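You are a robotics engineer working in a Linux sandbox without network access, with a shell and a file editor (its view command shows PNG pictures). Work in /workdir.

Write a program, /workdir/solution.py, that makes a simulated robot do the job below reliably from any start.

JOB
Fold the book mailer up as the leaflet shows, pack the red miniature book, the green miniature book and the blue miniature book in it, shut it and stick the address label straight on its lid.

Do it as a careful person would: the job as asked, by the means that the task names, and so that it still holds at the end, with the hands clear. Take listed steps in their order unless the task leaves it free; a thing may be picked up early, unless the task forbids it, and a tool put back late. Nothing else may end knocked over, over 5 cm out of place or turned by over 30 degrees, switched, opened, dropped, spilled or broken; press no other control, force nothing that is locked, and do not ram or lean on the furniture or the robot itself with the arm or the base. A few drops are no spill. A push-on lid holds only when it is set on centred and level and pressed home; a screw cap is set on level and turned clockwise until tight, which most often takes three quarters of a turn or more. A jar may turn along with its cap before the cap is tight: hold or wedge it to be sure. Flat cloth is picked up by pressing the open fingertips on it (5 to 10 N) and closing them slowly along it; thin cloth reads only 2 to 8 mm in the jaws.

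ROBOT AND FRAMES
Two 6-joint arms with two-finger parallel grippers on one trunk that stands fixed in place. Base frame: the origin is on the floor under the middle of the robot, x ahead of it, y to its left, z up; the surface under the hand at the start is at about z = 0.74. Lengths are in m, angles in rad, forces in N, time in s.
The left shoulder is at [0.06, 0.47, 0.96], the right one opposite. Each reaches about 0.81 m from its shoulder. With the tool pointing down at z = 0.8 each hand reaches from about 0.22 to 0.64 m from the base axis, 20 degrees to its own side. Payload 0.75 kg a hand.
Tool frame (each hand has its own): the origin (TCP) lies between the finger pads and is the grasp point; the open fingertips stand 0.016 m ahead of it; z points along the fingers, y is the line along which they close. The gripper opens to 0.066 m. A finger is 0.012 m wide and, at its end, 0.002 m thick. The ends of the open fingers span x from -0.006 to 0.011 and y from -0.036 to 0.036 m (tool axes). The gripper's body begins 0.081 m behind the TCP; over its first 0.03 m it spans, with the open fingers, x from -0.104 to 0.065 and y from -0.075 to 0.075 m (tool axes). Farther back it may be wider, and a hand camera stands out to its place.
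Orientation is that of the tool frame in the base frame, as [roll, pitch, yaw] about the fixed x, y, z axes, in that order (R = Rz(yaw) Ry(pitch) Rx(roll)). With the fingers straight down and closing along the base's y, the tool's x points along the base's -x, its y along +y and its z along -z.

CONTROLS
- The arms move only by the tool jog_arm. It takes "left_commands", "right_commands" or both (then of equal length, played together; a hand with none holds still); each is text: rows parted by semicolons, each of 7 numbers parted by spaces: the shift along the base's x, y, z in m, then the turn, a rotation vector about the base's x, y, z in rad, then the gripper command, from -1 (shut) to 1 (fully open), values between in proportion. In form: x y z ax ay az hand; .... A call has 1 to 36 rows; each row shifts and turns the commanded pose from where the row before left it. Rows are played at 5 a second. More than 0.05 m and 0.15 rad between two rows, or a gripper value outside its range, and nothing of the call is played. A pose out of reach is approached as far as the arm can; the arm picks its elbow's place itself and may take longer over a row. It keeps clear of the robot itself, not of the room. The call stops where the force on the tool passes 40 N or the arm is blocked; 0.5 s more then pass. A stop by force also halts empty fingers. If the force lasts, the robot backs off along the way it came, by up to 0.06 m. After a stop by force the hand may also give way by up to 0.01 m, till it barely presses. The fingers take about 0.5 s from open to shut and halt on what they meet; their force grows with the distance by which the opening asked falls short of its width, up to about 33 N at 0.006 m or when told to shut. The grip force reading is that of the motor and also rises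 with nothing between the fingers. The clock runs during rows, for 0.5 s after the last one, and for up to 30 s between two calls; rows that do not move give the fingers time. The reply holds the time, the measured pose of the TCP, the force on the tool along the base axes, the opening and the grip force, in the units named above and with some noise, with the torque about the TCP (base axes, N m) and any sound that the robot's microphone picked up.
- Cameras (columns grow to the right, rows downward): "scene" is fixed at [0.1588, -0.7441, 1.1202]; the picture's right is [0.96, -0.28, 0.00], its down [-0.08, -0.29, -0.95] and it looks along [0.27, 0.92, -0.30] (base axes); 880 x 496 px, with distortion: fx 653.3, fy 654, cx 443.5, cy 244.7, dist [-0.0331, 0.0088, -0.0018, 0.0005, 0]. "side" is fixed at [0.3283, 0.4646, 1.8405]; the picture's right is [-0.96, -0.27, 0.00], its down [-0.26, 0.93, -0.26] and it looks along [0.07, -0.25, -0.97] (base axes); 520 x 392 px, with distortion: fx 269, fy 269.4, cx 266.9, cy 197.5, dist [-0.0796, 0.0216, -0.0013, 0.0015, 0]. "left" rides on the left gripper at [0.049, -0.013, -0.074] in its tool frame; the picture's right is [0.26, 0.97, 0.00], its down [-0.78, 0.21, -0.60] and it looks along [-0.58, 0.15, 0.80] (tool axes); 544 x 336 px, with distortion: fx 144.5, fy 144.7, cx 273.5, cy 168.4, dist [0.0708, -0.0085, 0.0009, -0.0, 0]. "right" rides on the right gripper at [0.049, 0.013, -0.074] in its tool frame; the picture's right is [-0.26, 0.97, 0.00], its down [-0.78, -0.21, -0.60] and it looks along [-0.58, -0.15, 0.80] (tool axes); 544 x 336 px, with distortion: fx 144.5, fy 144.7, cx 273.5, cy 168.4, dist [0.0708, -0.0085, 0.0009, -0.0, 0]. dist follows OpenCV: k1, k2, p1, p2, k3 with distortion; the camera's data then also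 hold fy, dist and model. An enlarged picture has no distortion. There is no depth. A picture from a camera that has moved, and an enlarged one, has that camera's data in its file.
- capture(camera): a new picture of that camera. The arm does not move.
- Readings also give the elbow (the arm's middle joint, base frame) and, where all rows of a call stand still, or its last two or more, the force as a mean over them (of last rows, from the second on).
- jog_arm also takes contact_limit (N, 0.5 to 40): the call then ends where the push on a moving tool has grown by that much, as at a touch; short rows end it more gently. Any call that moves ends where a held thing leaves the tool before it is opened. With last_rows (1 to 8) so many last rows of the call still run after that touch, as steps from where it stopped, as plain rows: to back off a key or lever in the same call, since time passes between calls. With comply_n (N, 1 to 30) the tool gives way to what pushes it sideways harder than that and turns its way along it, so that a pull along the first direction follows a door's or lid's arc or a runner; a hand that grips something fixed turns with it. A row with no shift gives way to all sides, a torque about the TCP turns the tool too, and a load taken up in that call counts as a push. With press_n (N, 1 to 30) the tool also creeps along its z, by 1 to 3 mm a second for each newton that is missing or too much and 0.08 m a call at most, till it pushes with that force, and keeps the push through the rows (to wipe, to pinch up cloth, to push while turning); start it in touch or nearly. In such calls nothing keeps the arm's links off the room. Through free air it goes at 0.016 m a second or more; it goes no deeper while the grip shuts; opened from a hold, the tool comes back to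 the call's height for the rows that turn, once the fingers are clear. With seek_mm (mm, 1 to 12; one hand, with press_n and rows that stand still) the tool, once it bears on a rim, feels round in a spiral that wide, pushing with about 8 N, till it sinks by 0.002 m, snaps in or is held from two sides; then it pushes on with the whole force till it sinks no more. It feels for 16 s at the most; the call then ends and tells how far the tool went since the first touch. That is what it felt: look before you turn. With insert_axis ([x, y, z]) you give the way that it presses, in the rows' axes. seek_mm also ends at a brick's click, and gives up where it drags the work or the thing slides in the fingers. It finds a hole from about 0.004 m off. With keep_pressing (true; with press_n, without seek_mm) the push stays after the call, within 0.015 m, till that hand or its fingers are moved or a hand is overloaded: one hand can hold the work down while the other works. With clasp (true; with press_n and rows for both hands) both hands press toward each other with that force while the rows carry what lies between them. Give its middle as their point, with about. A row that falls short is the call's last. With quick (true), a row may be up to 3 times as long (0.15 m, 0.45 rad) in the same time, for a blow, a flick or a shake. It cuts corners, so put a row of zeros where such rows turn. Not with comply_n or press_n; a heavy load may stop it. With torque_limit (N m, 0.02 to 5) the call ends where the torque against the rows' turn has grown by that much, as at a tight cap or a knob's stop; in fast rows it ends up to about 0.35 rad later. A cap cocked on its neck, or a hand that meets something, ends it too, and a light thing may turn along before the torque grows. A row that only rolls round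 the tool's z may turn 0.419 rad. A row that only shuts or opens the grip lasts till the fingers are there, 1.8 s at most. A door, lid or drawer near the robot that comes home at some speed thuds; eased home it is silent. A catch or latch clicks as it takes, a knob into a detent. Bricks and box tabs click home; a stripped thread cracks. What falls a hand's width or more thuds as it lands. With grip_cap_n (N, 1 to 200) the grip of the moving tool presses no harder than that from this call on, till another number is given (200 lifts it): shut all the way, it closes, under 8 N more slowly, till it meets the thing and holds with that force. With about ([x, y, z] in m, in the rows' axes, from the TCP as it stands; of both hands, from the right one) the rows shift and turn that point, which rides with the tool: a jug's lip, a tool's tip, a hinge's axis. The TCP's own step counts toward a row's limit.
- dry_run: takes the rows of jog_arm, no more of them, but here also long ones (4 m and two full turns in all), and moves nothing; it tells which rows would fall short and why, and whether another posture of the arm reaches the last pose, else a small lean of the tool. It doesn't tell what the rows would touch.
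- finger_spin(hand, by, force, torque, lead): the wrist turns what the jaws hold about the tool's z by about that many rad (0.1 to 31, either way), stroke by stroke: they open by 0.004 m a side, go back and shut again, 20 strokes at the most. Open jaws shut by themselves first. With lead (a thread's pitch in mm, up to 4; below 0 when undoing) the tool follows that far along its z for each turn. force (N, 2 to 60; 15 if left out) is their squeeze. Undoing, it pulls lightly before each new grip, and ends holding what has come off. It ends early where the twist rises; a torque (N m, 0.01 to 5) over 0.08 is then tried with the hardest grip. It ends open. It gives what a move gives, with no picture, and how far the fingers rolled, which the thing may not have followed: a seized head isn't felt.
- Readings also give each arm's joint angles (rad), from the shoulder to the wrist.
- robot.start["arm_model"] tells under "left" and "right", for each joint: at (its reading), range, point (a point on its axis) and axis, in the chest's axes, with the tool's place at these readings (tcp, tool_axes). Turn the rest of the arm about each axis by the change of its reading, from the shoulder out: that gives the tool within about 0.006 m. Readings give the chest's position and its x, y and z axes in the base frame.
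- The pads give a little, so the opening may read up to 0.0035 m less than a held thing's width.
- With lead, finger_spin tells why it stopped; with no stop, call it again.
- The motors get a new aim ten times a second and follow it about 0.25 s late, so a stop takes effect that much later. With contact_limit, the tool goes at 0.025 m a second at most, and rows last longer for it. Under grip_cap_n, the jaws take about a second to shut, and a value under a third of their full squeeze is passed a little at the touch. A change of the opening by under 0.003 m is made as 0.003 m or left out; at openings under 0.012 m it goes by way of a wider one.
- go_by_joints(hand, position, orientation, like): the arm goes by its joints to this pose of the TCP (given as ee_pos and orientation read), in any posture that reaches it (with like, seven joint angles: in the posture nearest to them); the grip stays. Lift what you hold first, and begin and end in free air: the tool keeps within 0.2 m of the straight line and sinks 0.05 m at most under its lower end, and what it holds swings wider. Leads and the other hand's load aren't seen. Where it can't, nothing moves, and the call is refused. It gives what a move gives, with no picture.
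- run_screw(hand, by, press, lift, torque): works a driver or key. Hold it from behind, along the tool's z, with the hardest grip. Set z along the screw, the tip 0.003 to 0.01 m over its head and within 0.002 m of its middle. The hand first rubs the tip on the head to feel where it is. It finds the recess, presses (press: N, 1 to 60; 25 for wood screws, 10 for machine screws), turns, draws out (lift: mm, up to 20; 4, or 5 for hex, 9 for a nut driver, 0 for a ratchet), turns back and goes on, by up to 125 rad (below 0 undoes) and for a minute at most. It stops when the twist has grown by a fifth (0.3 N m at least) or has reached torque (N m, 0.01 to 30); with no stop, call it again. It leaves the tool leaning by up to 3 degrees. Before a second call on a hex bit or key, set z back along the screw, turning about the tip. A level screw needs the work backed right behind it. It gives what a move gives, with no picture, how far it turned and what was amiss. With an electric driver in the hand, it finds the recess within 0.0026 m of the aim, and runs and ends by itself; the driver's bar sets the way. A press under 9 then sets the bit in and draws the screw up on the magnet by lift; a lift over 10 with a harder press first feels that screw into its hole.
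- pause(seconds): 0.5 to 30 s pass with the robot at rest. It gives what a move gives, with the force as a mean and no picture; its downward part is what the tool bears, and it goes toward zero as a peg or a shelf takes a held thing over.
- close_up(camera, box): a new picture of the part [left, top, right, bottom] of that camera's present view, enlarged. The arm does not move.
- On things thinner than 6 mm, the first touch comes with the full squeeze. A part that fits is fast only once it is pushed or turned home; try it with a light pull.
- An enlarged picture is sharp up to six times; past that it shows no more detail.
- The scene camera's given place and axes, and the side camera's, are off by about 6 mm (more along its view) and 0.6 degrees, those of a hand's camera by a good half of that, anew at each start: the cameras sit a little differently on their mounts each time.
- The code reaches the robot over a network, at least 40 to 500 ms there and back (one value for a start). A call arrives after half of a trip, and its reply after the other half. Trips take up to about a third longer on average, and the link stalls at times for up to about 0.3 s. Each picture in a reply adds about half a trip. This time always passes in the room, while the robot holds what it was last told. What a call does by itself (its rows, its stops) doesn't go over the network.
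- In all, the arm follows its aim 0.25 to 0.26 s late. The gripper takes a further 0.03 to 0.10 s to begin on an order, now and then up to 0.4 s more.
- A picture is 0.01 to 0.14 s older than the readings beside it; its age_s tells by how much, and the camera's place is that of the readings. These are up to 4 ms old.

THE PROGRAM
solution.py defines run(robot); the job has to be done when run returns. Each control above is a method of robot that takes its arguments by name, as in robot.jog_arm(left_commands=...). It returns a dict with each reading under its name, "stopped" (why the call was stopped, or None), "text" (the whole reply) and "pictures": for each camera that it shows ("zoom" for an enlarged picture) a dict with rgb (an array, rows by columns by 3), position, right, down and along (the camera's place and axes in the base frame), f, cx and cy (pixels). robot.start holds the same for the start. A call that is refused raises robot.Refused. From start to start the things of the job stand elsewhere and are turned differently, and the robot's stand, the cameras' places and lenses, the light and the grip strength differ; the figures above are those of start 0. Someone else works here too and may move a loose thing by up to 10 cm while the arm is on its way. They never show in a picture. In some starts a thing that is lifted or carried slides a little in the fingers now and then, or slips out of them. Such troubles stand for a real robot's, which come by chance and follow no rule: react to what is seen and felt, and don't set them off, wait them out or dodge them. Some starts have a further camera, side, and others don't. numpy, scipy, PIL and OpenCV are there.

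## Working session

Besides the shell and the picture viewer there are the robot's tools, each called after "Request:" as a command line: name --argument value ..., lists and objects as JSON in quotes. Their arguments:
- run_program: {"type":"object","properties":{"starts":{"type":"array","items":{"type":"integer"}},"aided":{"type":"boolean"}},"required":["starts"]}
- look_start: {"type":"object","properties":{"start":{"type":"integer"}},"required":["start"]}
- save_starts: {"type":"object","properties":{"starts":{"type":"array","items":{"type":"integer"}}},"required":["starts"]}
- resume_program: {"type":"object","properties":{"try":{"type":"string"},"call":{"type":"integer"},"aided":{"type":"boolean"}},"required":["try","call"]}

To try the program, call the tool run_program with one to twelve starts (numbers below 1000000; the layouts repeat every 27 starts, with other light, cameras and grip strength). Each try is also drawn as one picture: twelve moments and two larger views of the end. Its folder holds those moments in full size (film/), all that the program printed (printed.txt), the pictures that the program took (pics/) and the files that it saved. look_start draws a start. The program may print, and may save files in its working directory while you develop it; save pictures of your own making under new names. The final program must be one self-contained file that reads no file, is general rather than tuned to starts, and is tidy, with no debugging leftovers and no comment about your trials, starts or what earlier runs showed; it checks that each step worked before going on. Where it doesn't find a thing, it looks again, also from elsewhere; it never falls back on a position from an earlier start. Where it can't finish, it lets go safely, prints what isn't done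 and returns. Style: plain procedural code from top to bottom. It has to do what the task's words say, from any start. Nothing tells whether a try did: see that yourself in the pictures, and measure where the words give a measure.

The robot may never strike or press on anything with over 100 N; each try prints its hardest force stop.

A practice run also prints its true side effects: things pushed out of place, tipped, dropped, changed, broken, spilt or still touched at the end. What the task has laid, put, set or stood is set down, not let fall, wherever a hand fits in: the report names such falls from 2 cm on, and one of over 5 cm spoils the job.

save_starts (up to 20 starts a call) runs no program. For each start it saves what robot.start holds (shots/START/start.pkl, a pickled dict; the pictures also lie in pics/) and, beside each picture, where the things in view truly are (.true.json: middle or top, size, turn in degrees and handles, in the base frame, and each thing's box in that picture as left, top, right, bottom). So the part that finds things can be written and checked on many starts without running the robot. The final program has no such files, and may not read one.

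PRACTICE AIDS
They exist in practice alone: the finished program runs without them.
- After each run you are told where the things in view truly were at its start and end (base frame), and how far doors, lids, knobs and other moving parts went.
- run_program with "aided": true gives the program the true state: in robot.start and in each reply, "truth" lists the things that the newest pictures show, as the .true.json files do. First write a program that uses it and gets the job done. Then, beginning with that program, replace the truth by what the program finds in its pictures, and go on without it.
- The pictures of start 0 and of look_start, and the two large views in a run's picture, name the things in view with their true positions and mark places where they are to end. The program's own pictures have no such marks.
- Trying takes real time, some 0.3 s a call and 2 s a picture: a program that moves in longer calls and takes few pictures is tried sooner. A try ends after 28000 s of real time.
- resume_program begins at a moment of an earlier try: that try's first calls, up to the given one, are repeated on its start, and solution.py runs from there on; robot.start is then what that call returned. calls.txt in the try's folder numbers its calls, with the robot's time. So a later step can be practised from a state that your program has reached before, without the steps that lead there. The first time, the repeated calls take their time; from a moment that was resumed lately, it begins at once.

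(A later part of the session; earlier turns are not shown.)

```bash
cd /workdir && ls dev exp | head -80 && wc -l dev/*.py
```

```text
dev:
a_head.py
b_arm.py
base0.py
c_see.py
d_cal.py
e_fold.py
f_side.py
g_pack.py
model.py
z_dev.py

exp:
e1.py
e10.py
e11.py
e12.py
e13.py
e14.py
e15.py
e16.py
e17.py
e18.py
e19.py
e2.py
e20.py
e21.py
e22.py
e23.py
e24.py
e25.py
e26.py
e27.py
e3.py
e4.py
e5.py
e6.py
e7.py
e8.py
e9.py
   41 dev/a_head.py
  269 dev/b_arm.py
   24 dev/base0.py
  255 dev/c_see.py
   80 dev/d_cal.py
  178 dev/e_fold.py
  163 dev/f_side.py
   71 dev/g_pack.py
   50 dev/model.py
  102 dev/z_dev.py
 1233 total
```

```bash
cd /workdir && cat dev/a_head.py dev/b_arm.py
```

```text
import re

import numpy as np
import cv2
from scipy.ndimage import map_coordinates
from scipy.optimize import least_squares
from scipy.spatial.transform import Rotation

MM = 0.001
TABLE = 0.74
HANDS = ('left', 'right')
SIDE = {'left': -1, 'right': 1}
OTHER = {'left': 'right', 'right': 'left'}
UP = np.array([0.0, 0.0, 1.0])


class Trouble(Exception):
    """A step that could not be completed."""


def turn(vector):
    """Rotation matrix of a rotation vector."""
    return cv2.Rodrigues(np.array(vector, float))[0]


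def turn_of(matrix):
    return Rotation.from_matrix(matrix).as_rotvec()


def about_z(angle):
    return turn([0, 0, angle])


def unit(v):
    v = np.asarray(v, float)
    return v / np.linalg.norm(v, axis=-1, keepdims=True)


def cross(a, b):
    return a[..., [1, 2, 0]] * b[..., [2, 0, 1]] - a[..., [2, 0, 1]] * b[..., [1, 2, 0]]


# ---------------------------------------------------------------- arms

JOINTS = [0, 1, 3, 4, 5, 6]
TIP = np.array([0.0035, 0.0, 0.017])
OPEN = 0.066
FRICTION = np.radians([0.22, 0.75, 0.5, 0.2, 0.25, 0.2])
SAG = np.radians([0.0, 0.125, 0.06, 0.2, 0.2, 0.0])
STIFFNESS = np.array([72.0, 235.0, 275.0, 45.0, 108.0, 10.0])
PIVOT = np.array([0.35, 0.0, TABLE])
FREE = np.zeros(3)
S = {}


def chain(hand, q):
    """Tool pose, joint points and joint axes that the motors' angles q stand for."""
    m = S['model'][hand]
    R, t, points, axes = np.eye(3), np.zeros(3), [], []
    for a, p, dq in zip(m['axis'], m['point'], q - m['at']):
        axes.append(R @ a)
        points.append(R @ p + t)
        r = turn(a * dq)
        t, R = t + R @ (p - r @ p), R @ r
    return R @ m['tcp'] + t, R @ m['tool'], np.array(points), np.array(axes)


def solve(hand, p, R, q):
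    """Motor angles near q for a read pose; None where it is out of reach."""
    q = q.copy()
    for _ in range(60):
        P, Q, points, axes = chain(hand, q)
        e = np.r_[p - P, 0.2 * turn_of(R @ Q.T)]
        if np.abs(e).max() < 2e-6:
            return q
        J = np.c_[cross(axes, P - points), 0.2 * axes].T
        dq = np.linalg.solve(J.T @ J + 1e-7 * np.eye(6), J.T @ e)
        q += dq * min(1.0, 0.3 / np.abs(dq).max())
    return None


def true_pose(hand, q, cal=None):
    """Tool pose at the motor angles q, corrected by the calibration."""
    cal = S['cal'][hand] if cal is None else cal
    p, R = chain(hand, q + cal[:6])[:2]
    B = turn(cal[9:12])
    return B @ (p - PIVOT) + PIVOT + cal[6:9], B @ R


def true_solve(hand, p, R, q):
    cal = S['cal'][hand]
    B = turn(cal[9:12])
    q = solve(hand, B.T @ (p - PIVOT - cal[6:9]) + PIVOT, B.T @ R, q + cal[:6])
    if q is None:
        return None
    q -= cal[:6]
    low, high = S['model'][hand]['range'].T
    return q if np.all((q > low + 0.03) & (q < high - 0.03)) else None


def weight_torque(hand, q):
    p, R, points, axes = chain(hand, q)
    masses = [(0.8, (points[1] + points[2]) / 2, 1), (0.85, points[3], 2), (0.25, points[4], 3),
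              (0.7, p - 0.11 * R[:, 2] - 0.015 * R[:, 0], 5)]
    torque = np.zeros(6)
    for mass, centre, last in masses:
        torque[:last + 1] += (cross(centre - points, -9.8 * mass * UP) * axes).sum(1)[:last + 1]
    return torque


def take_readings(reply):
    S['reply'] = reply
    for hand in HANDS:
        p = np.array(reply[hand + '_ee_pos'])
        R = Rotation.from_euler('xyz', reply[hand + '_orientation']).as_matrix()
        q = np.array(reply[hand + '_joint angles'])[JOINTS]
        fine = solve(hand, p, R, q)
        S['q'][hand] = fine if fine is not None and np.abs(fine - q).max() < 0.01 else q
        S['read'][hand] = (p, R)


def start_arms(robot):
    start = robot.start
    S.update(robot=robot, model={}, q={}, read={}, aim={}, command={}, way={}, trim={}, cal={}, grip={}, push={}, reset=set(), unsure=set())
    for hand in HANDS:
        m = start['arm_model'][hand]
        U, _, V = np.linalg.svd(np.array(m['tool_axes']).T)
        chest = np.array(start['chest position']).round(3)
        S['model'][hand] = dict(axis=unit(np.array(m['axis'])[JOINTS]), point=np.array(m['point'])[JOINTS] + chest,
                                at=np.array(m['at'])[JOINTS], range=np.array(m['range'])[JOINTS],
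                                tcp=np.array(m['tcp']) + chest, tool=U @ V)
        S['cal'][hand] = np.zeros(18)
        S['way'][hand] = np.zeros(6)
        S['trim'][hand] = np.zeros((2, 6))
        S['grip'][hand] = OPEN
        S['push'][hand] = FREE
    take_readings(start)


def jump(hand, q):
    """Go to the motor angles q by the joints, through free air."""
    p, R = chain(hand, q)[:2]
    like = np.zeros(7)
    like[JOINTS] = q
    take_readings(S['robot'].go_by_joints(hand=hand, position=p.tolist(), like=like.tolist(),
                                          orientation=Rotation.from_matrix(R).as_euler('xyz').tolist()))
    S['command'][hand], S['aim'][hand] = (p, R), q.copy()
    S['way'][hand] = np.zeros(6)


def levers(hand, q):
    """Joint torques for each newton that the fingertips push with, along the base's axes."""
    p, R, points, axes = chain(hand, q)
    return cross(axes, p + R @ TIP - points)


def lead(hand, q, way, push):
    """How far the command has to lead the angles q against weight and friction, and to push."""
    trim = S['trim'][hand]
    return (-SAG * weight_torque(hand, q) + way * FRICTION + (trim[1] * (1 + way) + trim[0] * (1 - way)) / 2
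            + levers(hand, q) @ push / STIFFNESS)


def felt(hand):
    """The push of the fingertips, reckoned from how far the joints lag behind their command."""
    q = S['q'][hand]
    command = solve(hand, *S['command'][hand], q)
    torque = (command - q - lead(hand, q, S['way'][hand], np.zeros(3))) * STIFFNESS
    noise = STIFFNESS * FRICTION
    return np.linalg.lstsq(levers(hand, q) / noise[:, None], torque / noise, rcond=None)[0]


def row_text(hand, q, gap, push):
    """One row of a jog, from where the command stands to the motor angles q."""
    S['way'][hand] = np.clip(S['way'][hand] + (q - S['aim'][hand]) / np.radians(0.08), -1, 1)
    p, R = chain(hand, q + lead(hand, q, S['way'][hand], push))[:2]
    p0, R0 = S['command'][hand]
    shift, spin = p - p0, turn_of(R @ R0.T)
    part = 1 / max(1.0, np.linalg.norm(shift) / 0.049, np.linalg.norm(spin) / 0.149)
    shift, spin = (shift * part).round(6), (spin * part).round(6)
    S['command'][hand], S['aim'][hand] = (p0 + shift, turn(spin) @ R0), q
    S['grip'][hand], S['push'][hand] = gap, push
    return ' '.join('%.6f' % x for x in [*shift, *spin, 2 * gap / OPEN - 1])


def play(tracks, **options):
    """Play rows of (motor angles, opening, push) for one hand or both; returns why it stopped, or None."""
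    count, first = max(len(rows) for rows in tracks.values()), 0
    while first < count:
        part = range(first, min(count, first + 36))
        playing = dict(tracks)
        for hand in S['reset'] if not options else ():
            playing.setdefault(hand, [(S['aim'][hand], S['grip'][hand], S['push'][hand])])
        reply = S['robot'].jog_arm(**{hand + '_commands': ';'.join(row_text(hand, *rows[min(k, len(rows) - 1)]) for k in part)
                                      for hand, rows in playing.items()}, **options)
        take_readings(reply)
        S['reset'] -= set(playing)
        short = [hand for hand in playing if hand + ' hand out of reach' in reply['text']]
        why = reply['stopped'] or (short and 'the %s hand falls short' % short[0]) or None
        for hand in (HANDS if reply['stopped'] else short):
            S['command'][hand] = S['read'][hand]
            S['unsure'].add(hand)
            if hand in tracks or hand in short:
                S['aim'][hand], S['way'][hand], S['push'][hand] = S['q'][hand].copy(), np.zeros(6), FREE
            else:
                S['reset'].add(hand)
        if why and 'left the tool' in why:
            first += int(re.search(r'row (\d+)', why).group(1))
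            first -= first == count and len(part) > 1
        elif why:
            print('stopped:', why)
            return why
        else:
            first += 36
    return None


def recover(hand):
    """In free air after a stop: give the arm a command that is known exactly."""
    if hand in S['unsure']:
        q = S['q'][hand].copy()
        try:
            jump(hand, q + lead(hand, q, np.zeros(6), FREE))
        except S['robot'].Refused as refusal:
            print('   refused', refusal)
            return
        S['aim'][hand], S['push'][hand] = q, FREE
        S['unsure'].discard(hand)


def settle(hands, within=0.7 * MM, tries=3):
    """In free air: correct the commands until the hands stand where they were sent."""
    for attempt in range(tries + 1):
        late = {}
        for hand in hands:
            aim, q = S['aim'][hand], S['q'][hand]
            miss = aim - q
            for j in np.flatnonzero(np.abs(S['way'][hand]) > 0.99):
                S['trim'][hand][int(S['way'][hand][j] > 0), j] += np.clip(0.7 * miss[j], -0.006, 0.006)
            if np.linalg.norm(chain(hand, aim)[0] - chain(hand, q)[0]) > within and attempt < tries:
                S['way'][hand] = np.where(np.abs(miss) > np.radians(0.06), np.sign(miss), S['way'][hand])
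                late[hand] = [(aim, S['grip'][hand], FREE)] * 2
        if not late or play(late):
            return


def glide(hand, poses, speed=0.04, spin=0.5):
    """Rows that lead in straight lines through true tool poses (place, axes, opening, push), at speed m/s."""
    q = S['aim'][hand]
    p0, R0 = true_pose(hand, q)
    gap0, push0 = S['grip'][hand], S['push'][hand]
    rows = []
    for p, R, gap, push in poses:
        swing = turn_of(R @ R0.T)
        n = max(1, int(np.ceil(5 * max(np.linalg.norm(p - p0) / speed, np.linalg.norm(swing) / spin,
                                       np.linalg.norm(push - push0) / 30) - 0.01)))
        for f in np.arange(1, n + 1) / n:
            q = true_solve(hand, p0 + f * (p - p0), turn(f * swing) @ R0, q)
            if q is None:
                raise Trouble('the %s hand cannot reach %s' % (hand, np.round(p, 3)))
            rows.append((q, gap0 + f * (gap - gap0), push0 + f * (push - push0)))
        p0, R0, gap0, push0 = p, R, gap, push
    return rows


def posture(hand, p, R):
    """Motor angles for a true tool pose, with the wrist bent downward."""
    shoulder = S['model'][hand]['point'][1]
    wrist = p - 0.2 * R[:, 2] - shoulder
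    best = None
    for roll in (0.0, 1.3, -1.3):
        for twist in (0.0, 2.0, -2.0):
            seed = np.array([np.arctan2(wrist[1], wrist[0]) * SIDE[hand], 0.3, 1.4, roll, 1.0, twist])
            q = true_solve(hand, p, R, seed)
            if q is not None and q[4] > 0 and (best is None or abs(q[3]) < abs(best[3]) - 0.01):
                best = q
        if best is not None:
            return best
    raise Trouble('the %s hand cannot reach %s' % (hand, np.round(p, 3)))


def swing_to(hand, p, R, gap=None, push=None):
    """Rows through free air: the tool goes straight while the wrist's joints turn evenly."""
    q0, q1 = S['aim'][hand], posture(hand, p, R)
    gap = S['grip'][hand] if gap is None else gap
    p0 = true_pose(hand, q0)[0]
    fine = []
    for f in np.linspace(0, 1, 25):
        q = q0 + f * (q1 - q0)
        for _ in range(3):
            P, _, points, axes = chain(hand, q)
            J = cross(axes, P - points)[:3].T
            e = p0 + f * (p - p0) - true_pose(hand, q)[0]
            q[:3] += np.linalg.solve(J.T @ J + 1e-4 * np.eye(3), J.T @ e)
        fine.append(q)
    fine = np.array(fine)
    poses = [chain(hand, q)[:2] for q in fine]
    cost = [max(np.linalg.norm(b[0] - a[0]) / 0.03, np.linalg.norm(turn_of(b[1] @ a[1].T)) / 0.125, np.abs(dq).max() / 0.2)
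            for a, b, dq in zip(poses, poses[1:], np.diff(fine, axis=0))]
    run = np.r_[0, np.cumsum(cost)] + np.arange(25) * 1e-6
    n = int(np.ceil(run[-1]))
    marks = np.r_[np.arange(1, n) / n, 1 - 0.4 / n, 1 - 0.1 / n, 1] * run[-1]
    return [(np.array([np.interp(m, run, fine[:, j]) for j in range(6)]), gap, FREE) for m in marks]


def pointing(azimuth, lean, roll=0.0):
    """Tool axes: fingers down, leaning toward the azimuth, rolled about themselves (degrees)."""
    a, l, r = np.radians([azimuth, lean, roll])
    return about_z(a) @ turn([0, -l, 0]) @ np.diag([-1.0, 1.0, -1.0]) @ about_z(r)
```

```bash
cd /workdir && cat dev/c_see.py dev/d_cal.py
```

```text
# ---------------------------------------------------------------- the mailer's shape

HALF = 1.5 * MM


def make_panels():
    """The die-cut's panels, flat: u to the right, v toward the lid, in the card's middle plane."""
    panels = {}

    def add(name, parent, pivot, axis, outline):
        panels[name] = dict(parent=parent, pivot=np.array([*pivot, 0]) * MM, axis=np.array(axis, float),
                            outline=np.array(outline, float) * MM)

    def mirrored(half):
        return half + [(-u, v) for u, v in half[::-1]]

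    notch = [(10.8 * np.cos(a), -114.3 + 11 * np.sin(a)) for a in np.radians([0, 30, 60, 88])]
    corner = [(64.3 + 23 * np.sin(a), 248 + 23 * np.cos(a)) for a in np.radians([0, 22.5, 45, 67.5, 90])]
    add('base', None, (0, 51.5), (-1, 0, 0), mirrored([(103.2, 51.5), (103.2, -51.5)]))
    add('front', 'base', (0, -51.5), (-1, 0, 0), mirrored([(100.2, -51.5), (100.2, -114.3)] + notch))
    add('back', 'base', (0, 51.5), (1, 0, 0), mirrored([(100.2, 114.6), (100.2, 51.5)]))
    add('lid', 'back', (0, 114.6), (1, 0, 0), mirrored([(92.3, 214.3), (92.3, 114.6)]))
    add('tuck', 'lid', (0, 214.3), (1, 0, 0), mirrored(corner + [(87.3, 214.3)]))
    ear = [(100, 112.6), (122.8, 111), (147.3, 96.7), (147.3, 59.3), (143.4, 55), (100, 54.2)]
    for side, s in SIDE.items():
        for name, parent, outline in [
                ('back ear', 'back', ear),
                ('front ear', 'front', [(u, -v) for u, v in ear[::-1]]),
                ('outer', 'base', [(103.2, 51.5), (110, 52.9), (166.4, 52.9), (166.4, -52.9), (110, -52.9), (103.2, -51.5)]),
                ('top', side + ' outer', [(166.4, 48.7), (173.1, 48.7), (173.1, -48.7), (166.4, -48.7)]),
                ('inner', side + ' top', [(173.1, 48.6), (234.2, 45.7), (234.2, -45.7), (173.1, -48.6)]),
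                ('wing', 'lid', [(92.1, 207.8), (146, 188.8), (146, 160), (138.4, 148), (128.5, 135), (118.6, 126.3),
                                 (110.2, 121.4), (100.2, 118.2), (92.1, 117.4)])]:
            add(side + ' ' + name, parent, (s * outline[0][0], 0), (0, -s, 0), [(s * u, v) for u, v in outline][::s])
    return panels


PANELS = make_panels()


def panel_frames(folds):
    """For each panel, the rotation and shift that take its flat points to where the folds put them."""
    frames = {}
    for name, panel in PANELS.items():
        R, t = frames.get(panel['parent'], (np.eye(3), np.zeros(3)))
        r = turn(panel['axis'] * np.radians(folds.get(name, 0.0)))
        frames[name] = (R @ r, t + R @ (panel['pivot'] - r @ panel['pivot']))
    return frames


def flat_outline():
    """Points along the flat blank's upper outer edge, with their outward normals."""
    points, normals = [], []
    shapes = [(p['outline'] / MM).astype('f4') for p in PANELS.values()]
    for shape in shapes:
        for a, b in zip(shape, np.roll(shape, -1, 0)):
            n = max(1, int(np.linalg.norm(b - a) / 3))
            out = unit([a[1] - b[1], b[0] - a[0]])
            for f in (np.arange(n) + 0.5) / n:
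                x = a + f * (b - a)
                if all(cv2.pointPolygonTest(other, tuple(x + 4 * out), False) < 0 for other in shapes):
                    points.append([*x * MM, HALF])
                    normals.append([*out, 0])
    return np.array(points), np.array(normals)


OUTLINE = flat_outline()

# ---------------------------------------------------------------- cameras


def pixels(pic, c):
    """Pixels of points given in the camera's axes."""
    x = c[..., :2] / np.maximum(c[..., 2:], 1e-3)
    if 'dist' in pic:
        k1, k2, p1, p2, _ = pic['dist']
        a, b = x[..., 0], x[..., 1]
        r2 = np.minimum(a * a + b * b, 5)
        k = 1 + k1 * r2 + k2 * r2 * r2
        x = np.stack([a * k + 2 * p1 * a * b + p2 * (r2 + 2 * a * a), b * k + p1 * (r2 + 2 * b * b) + 2 * p2 * a * b], -1)
    return x * [pic['f'], pic.get('fy', pic['f'])] + [pic['cx'], pic['cy']]


def given_pose(pic):
    U, _, V = np.linalg.svd(np.array([pic['right'], pic['down'], pic['along']]).T)
    return np.array(pic['position'], float), U @ V


def camera_pose(pic, cal=None):
    """Where the camera truly was, by the calibration."""
    name = pic['camera']
    cal = S['cal'][name] if cal is None else cal
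    if name not in HANDS:
        p, R = given_pose(pic)
        return p + cal[:3], turn(cal[3:]) @ R
    p, R = true_pose(name, pic['q'], cal)
    offset, axes = S['mount'][name]
    return p + R @ (offset + cal[12:15]), R @ turn(cal[15:18]) @ axes


def start_cameras(start):
    S['mount'] = {}
    for name, pic in start['pictures'].items():
        pic['camera'] = name
        if name in HANDS:
            p, R = given_pose(pic)
            P, Q = S['read'][name]
            S['mount'][name] = (Q.T @ (p - P), Q.T @ R)
            pic['q'] = S['q'][name]
        else:
            S['cal'][name] = np.zeros(6)


def look(name, box=None):
    if box is None:
        pic = S['robot'].capture(camera=name)['pictures'][name]
    else:
        pic = S['robot'].close_up(camera=name, box=[int(x) for x in box])['pictures']['zoom']
    pic['camera'] = name
    if name in HANDS:
        p, R = given_pose(pic)
        offset, axes = S['mount'][name]
        q = solve(name, p - R @ axes.T @ offset, R @ axes.T, S['q'][name])
        pic['q'] = S['q'][name] if q is None else q
    return pic


def sample(image, xy, outside=0.0):
    return map_coordinates(image, [xy[..., 1], xy[..., 0]], order=1, mode='constant', cval=outside)


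def from_above(pic, image, x, y, z, outside=0.0):
    """The image's values at the level points (x, y, z)."""
    p, R = camera_pose(pic)
    c = (np.stack([x, y, np.full_like(x, z)], -1) - p) @ R
    return np.where(c[..., 2] > 0.35 * np.linalg.norm(c, axis=-1), sample(image, pixels(pic, c), outside), outside)

# ---------------------------------------------------------------- finding the flat blank


def blank_guess(pics):
    """Place and turn of the flat blank, by matching its silhouette on the table."""
    cell = 4 * MM
    x, y = np.meshgrid(np.arange(-0.1, 0.85, cell), np.arange(-0.55, 0.65, cell))
    total = np.zeros(x.shape, 'f4')
    for pic in pics:
        rgb = cv2.GaussianBlur(pic['rgb'].astype('f4'), (0, 0), 1)
        warm = (rgb[..., 0] - rgb[..., 1]) / (rgb[..., 0] + rgb[..., 1] + 20)
        score = np.clip((warm - 0.035) / 0.04, -1, 1) * np.clip((rgb.max(2) - 35) / 30, 0, 1)
        total += from_above(pic, score, x, y, TABLE + 2 * HALF)
    best = (-np.inf, None)
    size = 75
    for yaw in np.radians(np.arange(-180, 180, 3)):
        shape = np.zeros((2 * size + 1, 2 * size + 1), 'u1')
        for panel in PANELS.values():
            corners = panel['outline'] @ about_z(yaw)[:2, :2].T / cell + size
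            cv2.fillPoly(shape, [np.round(corners * 16).astype('i4')], 1, shift=4)
        template = 2.0 * shape - cv2.dilate(shape, np.ones((13, 13)))
        _, value, _, at = cv2.minMaxLoc(cv2.matchTemplate(total, template.astype('f4'), cv2.TM_CCORR))
        if value > best[0]:
            best = (value, np.array([x[0, at[0] + size], y[at[1] + size, 0], yaw]))
    return best[1]


def box_frame(place=None):
    x, y, yaw = S['box'] if place is None else place
    return np.array([x, y, TABLE + HALF]), about_z(yaw)


def fit_blank(pic, p, R, reach):
    """The camera's pose over the flat blank from its outline: pose, information matrix, points used."""
    rgb = cv2.GaussianBlur(pic['rgb'].astype('f4'), (0, 0), 0.7)
    card = rgb[..., 0] - 0.4 * (rgb[..., 1] + rgb[..., 2])
    dark = cv2.dilate(cv2.erode((rgb.max(2) < 38).astype('u1'), np.ones((5, 5))), np.ones((9, 9))).astype('f4')
    points, normals = OUTLINE
    rows = np.arange(len(points))
    if reach > 0:
        warm = np.clip((rgb[..., 0] - rgb[..., 1]) / (rgb[..., 0] + rgb[..., 1] + 20) / 0.04 - 0.9, -1, 1) * (1 - dark)
        warm = cv2.GaussianBlur(warm, (0, 0), pic['f'] / 100)
        pairs = np.stack([points - 8 * MM * normals, points + 8 * MM * normals])[:, ::3] - p
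        grid = np.radians(np.arange(-reach, reach + 0.1, 1.5))
        swings = Rotation.from_rotvec(np.stack(np.meshgrid(grid, grid, grid), -1).reshape(-1, 3)).as_matrix()
        c = pairs[:, None] @ (swings @ R)
        values = sample(warm, pixels(pic, c)) * (c[..., 2] > 0.02)
        R = swings[(values[0] - values[1]).sum(1).argmax()] @ R
    moved = np.zeros(6)
    prior = np.diag([1 / 0.01 ** 2] * 3 + [1 / 0.03 ** 2] * 3)
    for span in (12, 10, 8, 7, 5, 4, 3, 3):
        c = (points - p) @ R
        x = pixels(pic, c)
        along = unit(pixels(pic, c + cross(normals, UP) @ R * MM) - x + 1e-9)
        across = along[:, ::-1] * [-1, 1]
        across *= np.sign(((pixels(pic, c + normals @ R * MM) - x) * across).sum(1))[:, None]
        steps = np.arange(-span - 1, span + 1.1, 0.5)
        line = x[:, None] + steps[None, :, None] * across[:, None]
        profile = sample(card, line, np.nan)
        drop = np.nan_to_num(profile[:, :-2] - profile[:, 2:]) * (1 - sample(dark, line[:, 1:-1], 1))
        i = drop[:, 1:-1].argmax(1) + 1
        a, b, d = drop[rows, i - 1], drop[rows, i], drop[rows, i + 1]
        miss = steps[i + 1] + 0.5 * np.clip(0.5 * (a - d) / (a - 2 * b + d - 1e-6), -1, 1)
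        good = (b > 6) & (c[:, 2] > 0.02) & (c[:, 2] > 0.4 * np.linalg.norm(c, axis=1))
        J = np.stack([((pixels(pic, (points - p - e[:3]) @ (turn(e[3:]) @ R)) - x) * across).sum(1) / 1e-5
                      for e in np.eye(6) * 1e-5], 1)
        step = np.zeros(6)
        for scale in (1, 0.7, 0.5, 0.35, 0.25, 0.2, 0.2):
            w = good / (1 + ((miss - J @ step) / (span * scale)) ** 2) ** 2
            step = np.linalg.solve((J.T * w) @ J + prior * span / 3, (J.T * w) @ miss - prior @ moved * span / 3)
        moved += step
        p, R = p + step[:3], turn(step[3:]) @ R
    return dict(pic=pic, p=p, R=R, info=(J.T * w) @ J, used=int((w > 0.3).sum()), seen=int(good.sum()))


def sight_blank(pic, place, reach):
    """Fit the flat blank in a picture, starting from its supposed place."""
    o, B = box_frame(place)
    p, R = camera_pose(pic)
    return fit_blank(pic, B.T @ (p - o), B.T @ R, reach)


ARM_SPREAD = np.r_[np.radians([0.6, 0.5, 0.6, 2.5, 2.0, 2.0]), [4 * MM] * 3, np.radians([0.25, 0.25, 0.4]),
                   [4 * MM] * 3, np.radians([0.3] * 3)]
FIXED_SPREAD = np.r_[[8 * MM] * 3, np.radians([0.6] * 3)]


def calibrate(sights):
    """Adjust the arms', the cameras' and the blank's places to all sights; returns each sight's misfit."""
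    names = list(S['cal'])
    spread = np.concatenate([ARM_SPREAD if n in HANDS else FIXED_SPREAD for n in names])
    cuts = np.cumsum([len(S['cal'][n]) for n in names])[:-1]
    floor = np.diag([0.4 * MM] * 3 + [np.radians(0.08)] * 3) ** 2
    weights = [np.linalg.cholesky(np.linalg.inv(np.linalg.inv(s['info'] + np.eye(6)) + floor)).T for s in sights]

    def misfits(x):
        cal = dict(zip(names, np.split(x[3:] * spread, cuts)))
        o, B = box_frame(x[:3] * 0.01)
        out = []
        for sight, weight in zip(sights, weights):
            p, R = camera_pose(sight['pic'], cal[sight['pic']['camera']])
            out.append(weight @ np.r_[sight['p'] - B.T @ (p - o), turn_of(sight['R'] @ R.T @ B)])
        return np.array(out)

    def residuals(x):
        m = misfits(x)
        size = np.linalg.norm(m, axis=1, keepdims=True) + 1e-9
        return np.r_[(m * np.sqrt(np.log1p((size / 5) ** 2)) * 5 / size).ravel(), x[3:]]

    x = np.r_[S['box'] / 0.01, np.concatenate([S['cal'][n] for n in names]) / spread]
    x = least_squares(lambda x: np.r_[misfits(x).ravel(), x[3:]], x, method='lm', xtol=1e-4, max_nfev=400).x
    if np.linalg.norm(misfits(x), axis=1).max() > 5:
        x = least_squares(residuals, x, method='lm', xtol=1e-4, max_nfev=1500).x
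    S['box'] = x[:3] * 0.01
    S['cal'].update(zip(names, np.split(x[3:] * spread, cuts)))
    return np.linalg.norm(misfits(x), axis=1)


def go(targets, exact=False):
    """Move one hand or both through free air to (place, axes[, opening])."""
    for hand in targets:
        recover(hand)
    stopped = play({hand: swing_to(hand, *target) for hand, target in targets.items()})
    if exact and not stopped:
        settle(list(targets))
    return stopped


def mirror(hand, u, v, z, azimuth, lean, roll):
    """A tool pose given for the right hand in base axes, mirrored for the left."""
    s = SIDE[hand]
    return np.array([u, v * s, z]), pointing(azimuth * s, lean, roll * s)


def survey(robot):
    """Find the blank and calibrate the arms and cameras on it."""
    start_arms(robot)
    start_cameras(robot.start)
    pics = robot.start['pictures']
    S['box'] = blank_guess([pic for name, pic in pics.items() if name != 'left'])
    sights = [sight_blank(pics['right'], S['box'], 7.5)]
    for hand in ('left', 'right'):
        jump(hand, posture(hand, *mirror(hand, 0.33, -0.22, 0.96, 40, 5, 0)))
    sights += [sight_blank(look(name), S['box'], 7.5) for name in pics]
    print([(s['used'], s['seen']) for s in sights], calibrate(sights).round(1))
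    for view in [(0.30, -0.15, 0.88, 90, 30, 0), (0.42, -0.16, 0.86, 120, 25, 60), (0.44, -0.14, 0.88, 80, 5, -70),
                 (0.33, -0.12, 0.87, 0, 25, -50), (0.30, -0.16, 0.85, 50, 0, 10)]:
        go({hand: mirror(hand, view[0], view[1] + SIDE[hand] * np.clip(S['box'][1], -0.04, 0.04), *view[2:]) for hand in HANDS})
        sights += [sight_blank(look(hand), S['box'], 3) for hand in HANDS]
        m = calibrate(sights)
    print([(s['used'], s['seen']) for s in sights], m.round(1))
    S['sights'] = sights



def own_side(hand):
    """The mailer's origin on the table and its axes, mirrored so that u points to this hand's side."""
    o, B = box_frame()
    return o - HALF * UP, B * [SIDE[hand], 1, 1]


def pose(hand, point, axes, gap=0.0, finger=0, push=(0, 0, 0)):
    """Tool pose with the fingertips (or one of them) at a point (u, v, height in mm) on the hand's own side."""
    o, B = own_side(hand)
    R = B @ axes
    return (o + B @ np.array(point, float) * MM - R @ (TIP + [0, finger * gap * MM / 2, 0]), R * [1, SIDE[hand], 1],
            gap * MM, B @ np.array(push, float))


def tip_of(hand, target, finger=0):
    o, B = own_side(hand)
    return B.T @ (target[0] + target[1] @ (TIP + [0, SIDE[hand] * finger * target[2] / 2, 0]) - o) / MM


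def tip(hand, finger=0):
    """Where the fingertips (or one of them) are: u, v and height in mm, on the hand's own side."""
    return tip_of(hand, (*true_pose(hand, S['q'][hand]), S['grip'][hand]), finger)


def lower_finger(axes):
    return -np.sign(axes[2, 1])


def swung(name, angle, point):
    """Where a point (u, v, height in mm) of the flat blank gets to as one crease folds, and the turn."""
    panel = PANELS[name]
    r, pivot = turn(panel['axis'] * np.radians(angle)), (panel['pivot'] + HALF * UP) / MM
    return pivot + r @ (np.array(point, float) - pivot), r


def facing(along, closing):
    """Tool axes with the fingers along one direction and closing as nearly as possible along another."""
    z = unit(along)
    x = unit(cross(np.asarray(closing, float), z))
    return np.array([x, cross(z, x), z]).T
```

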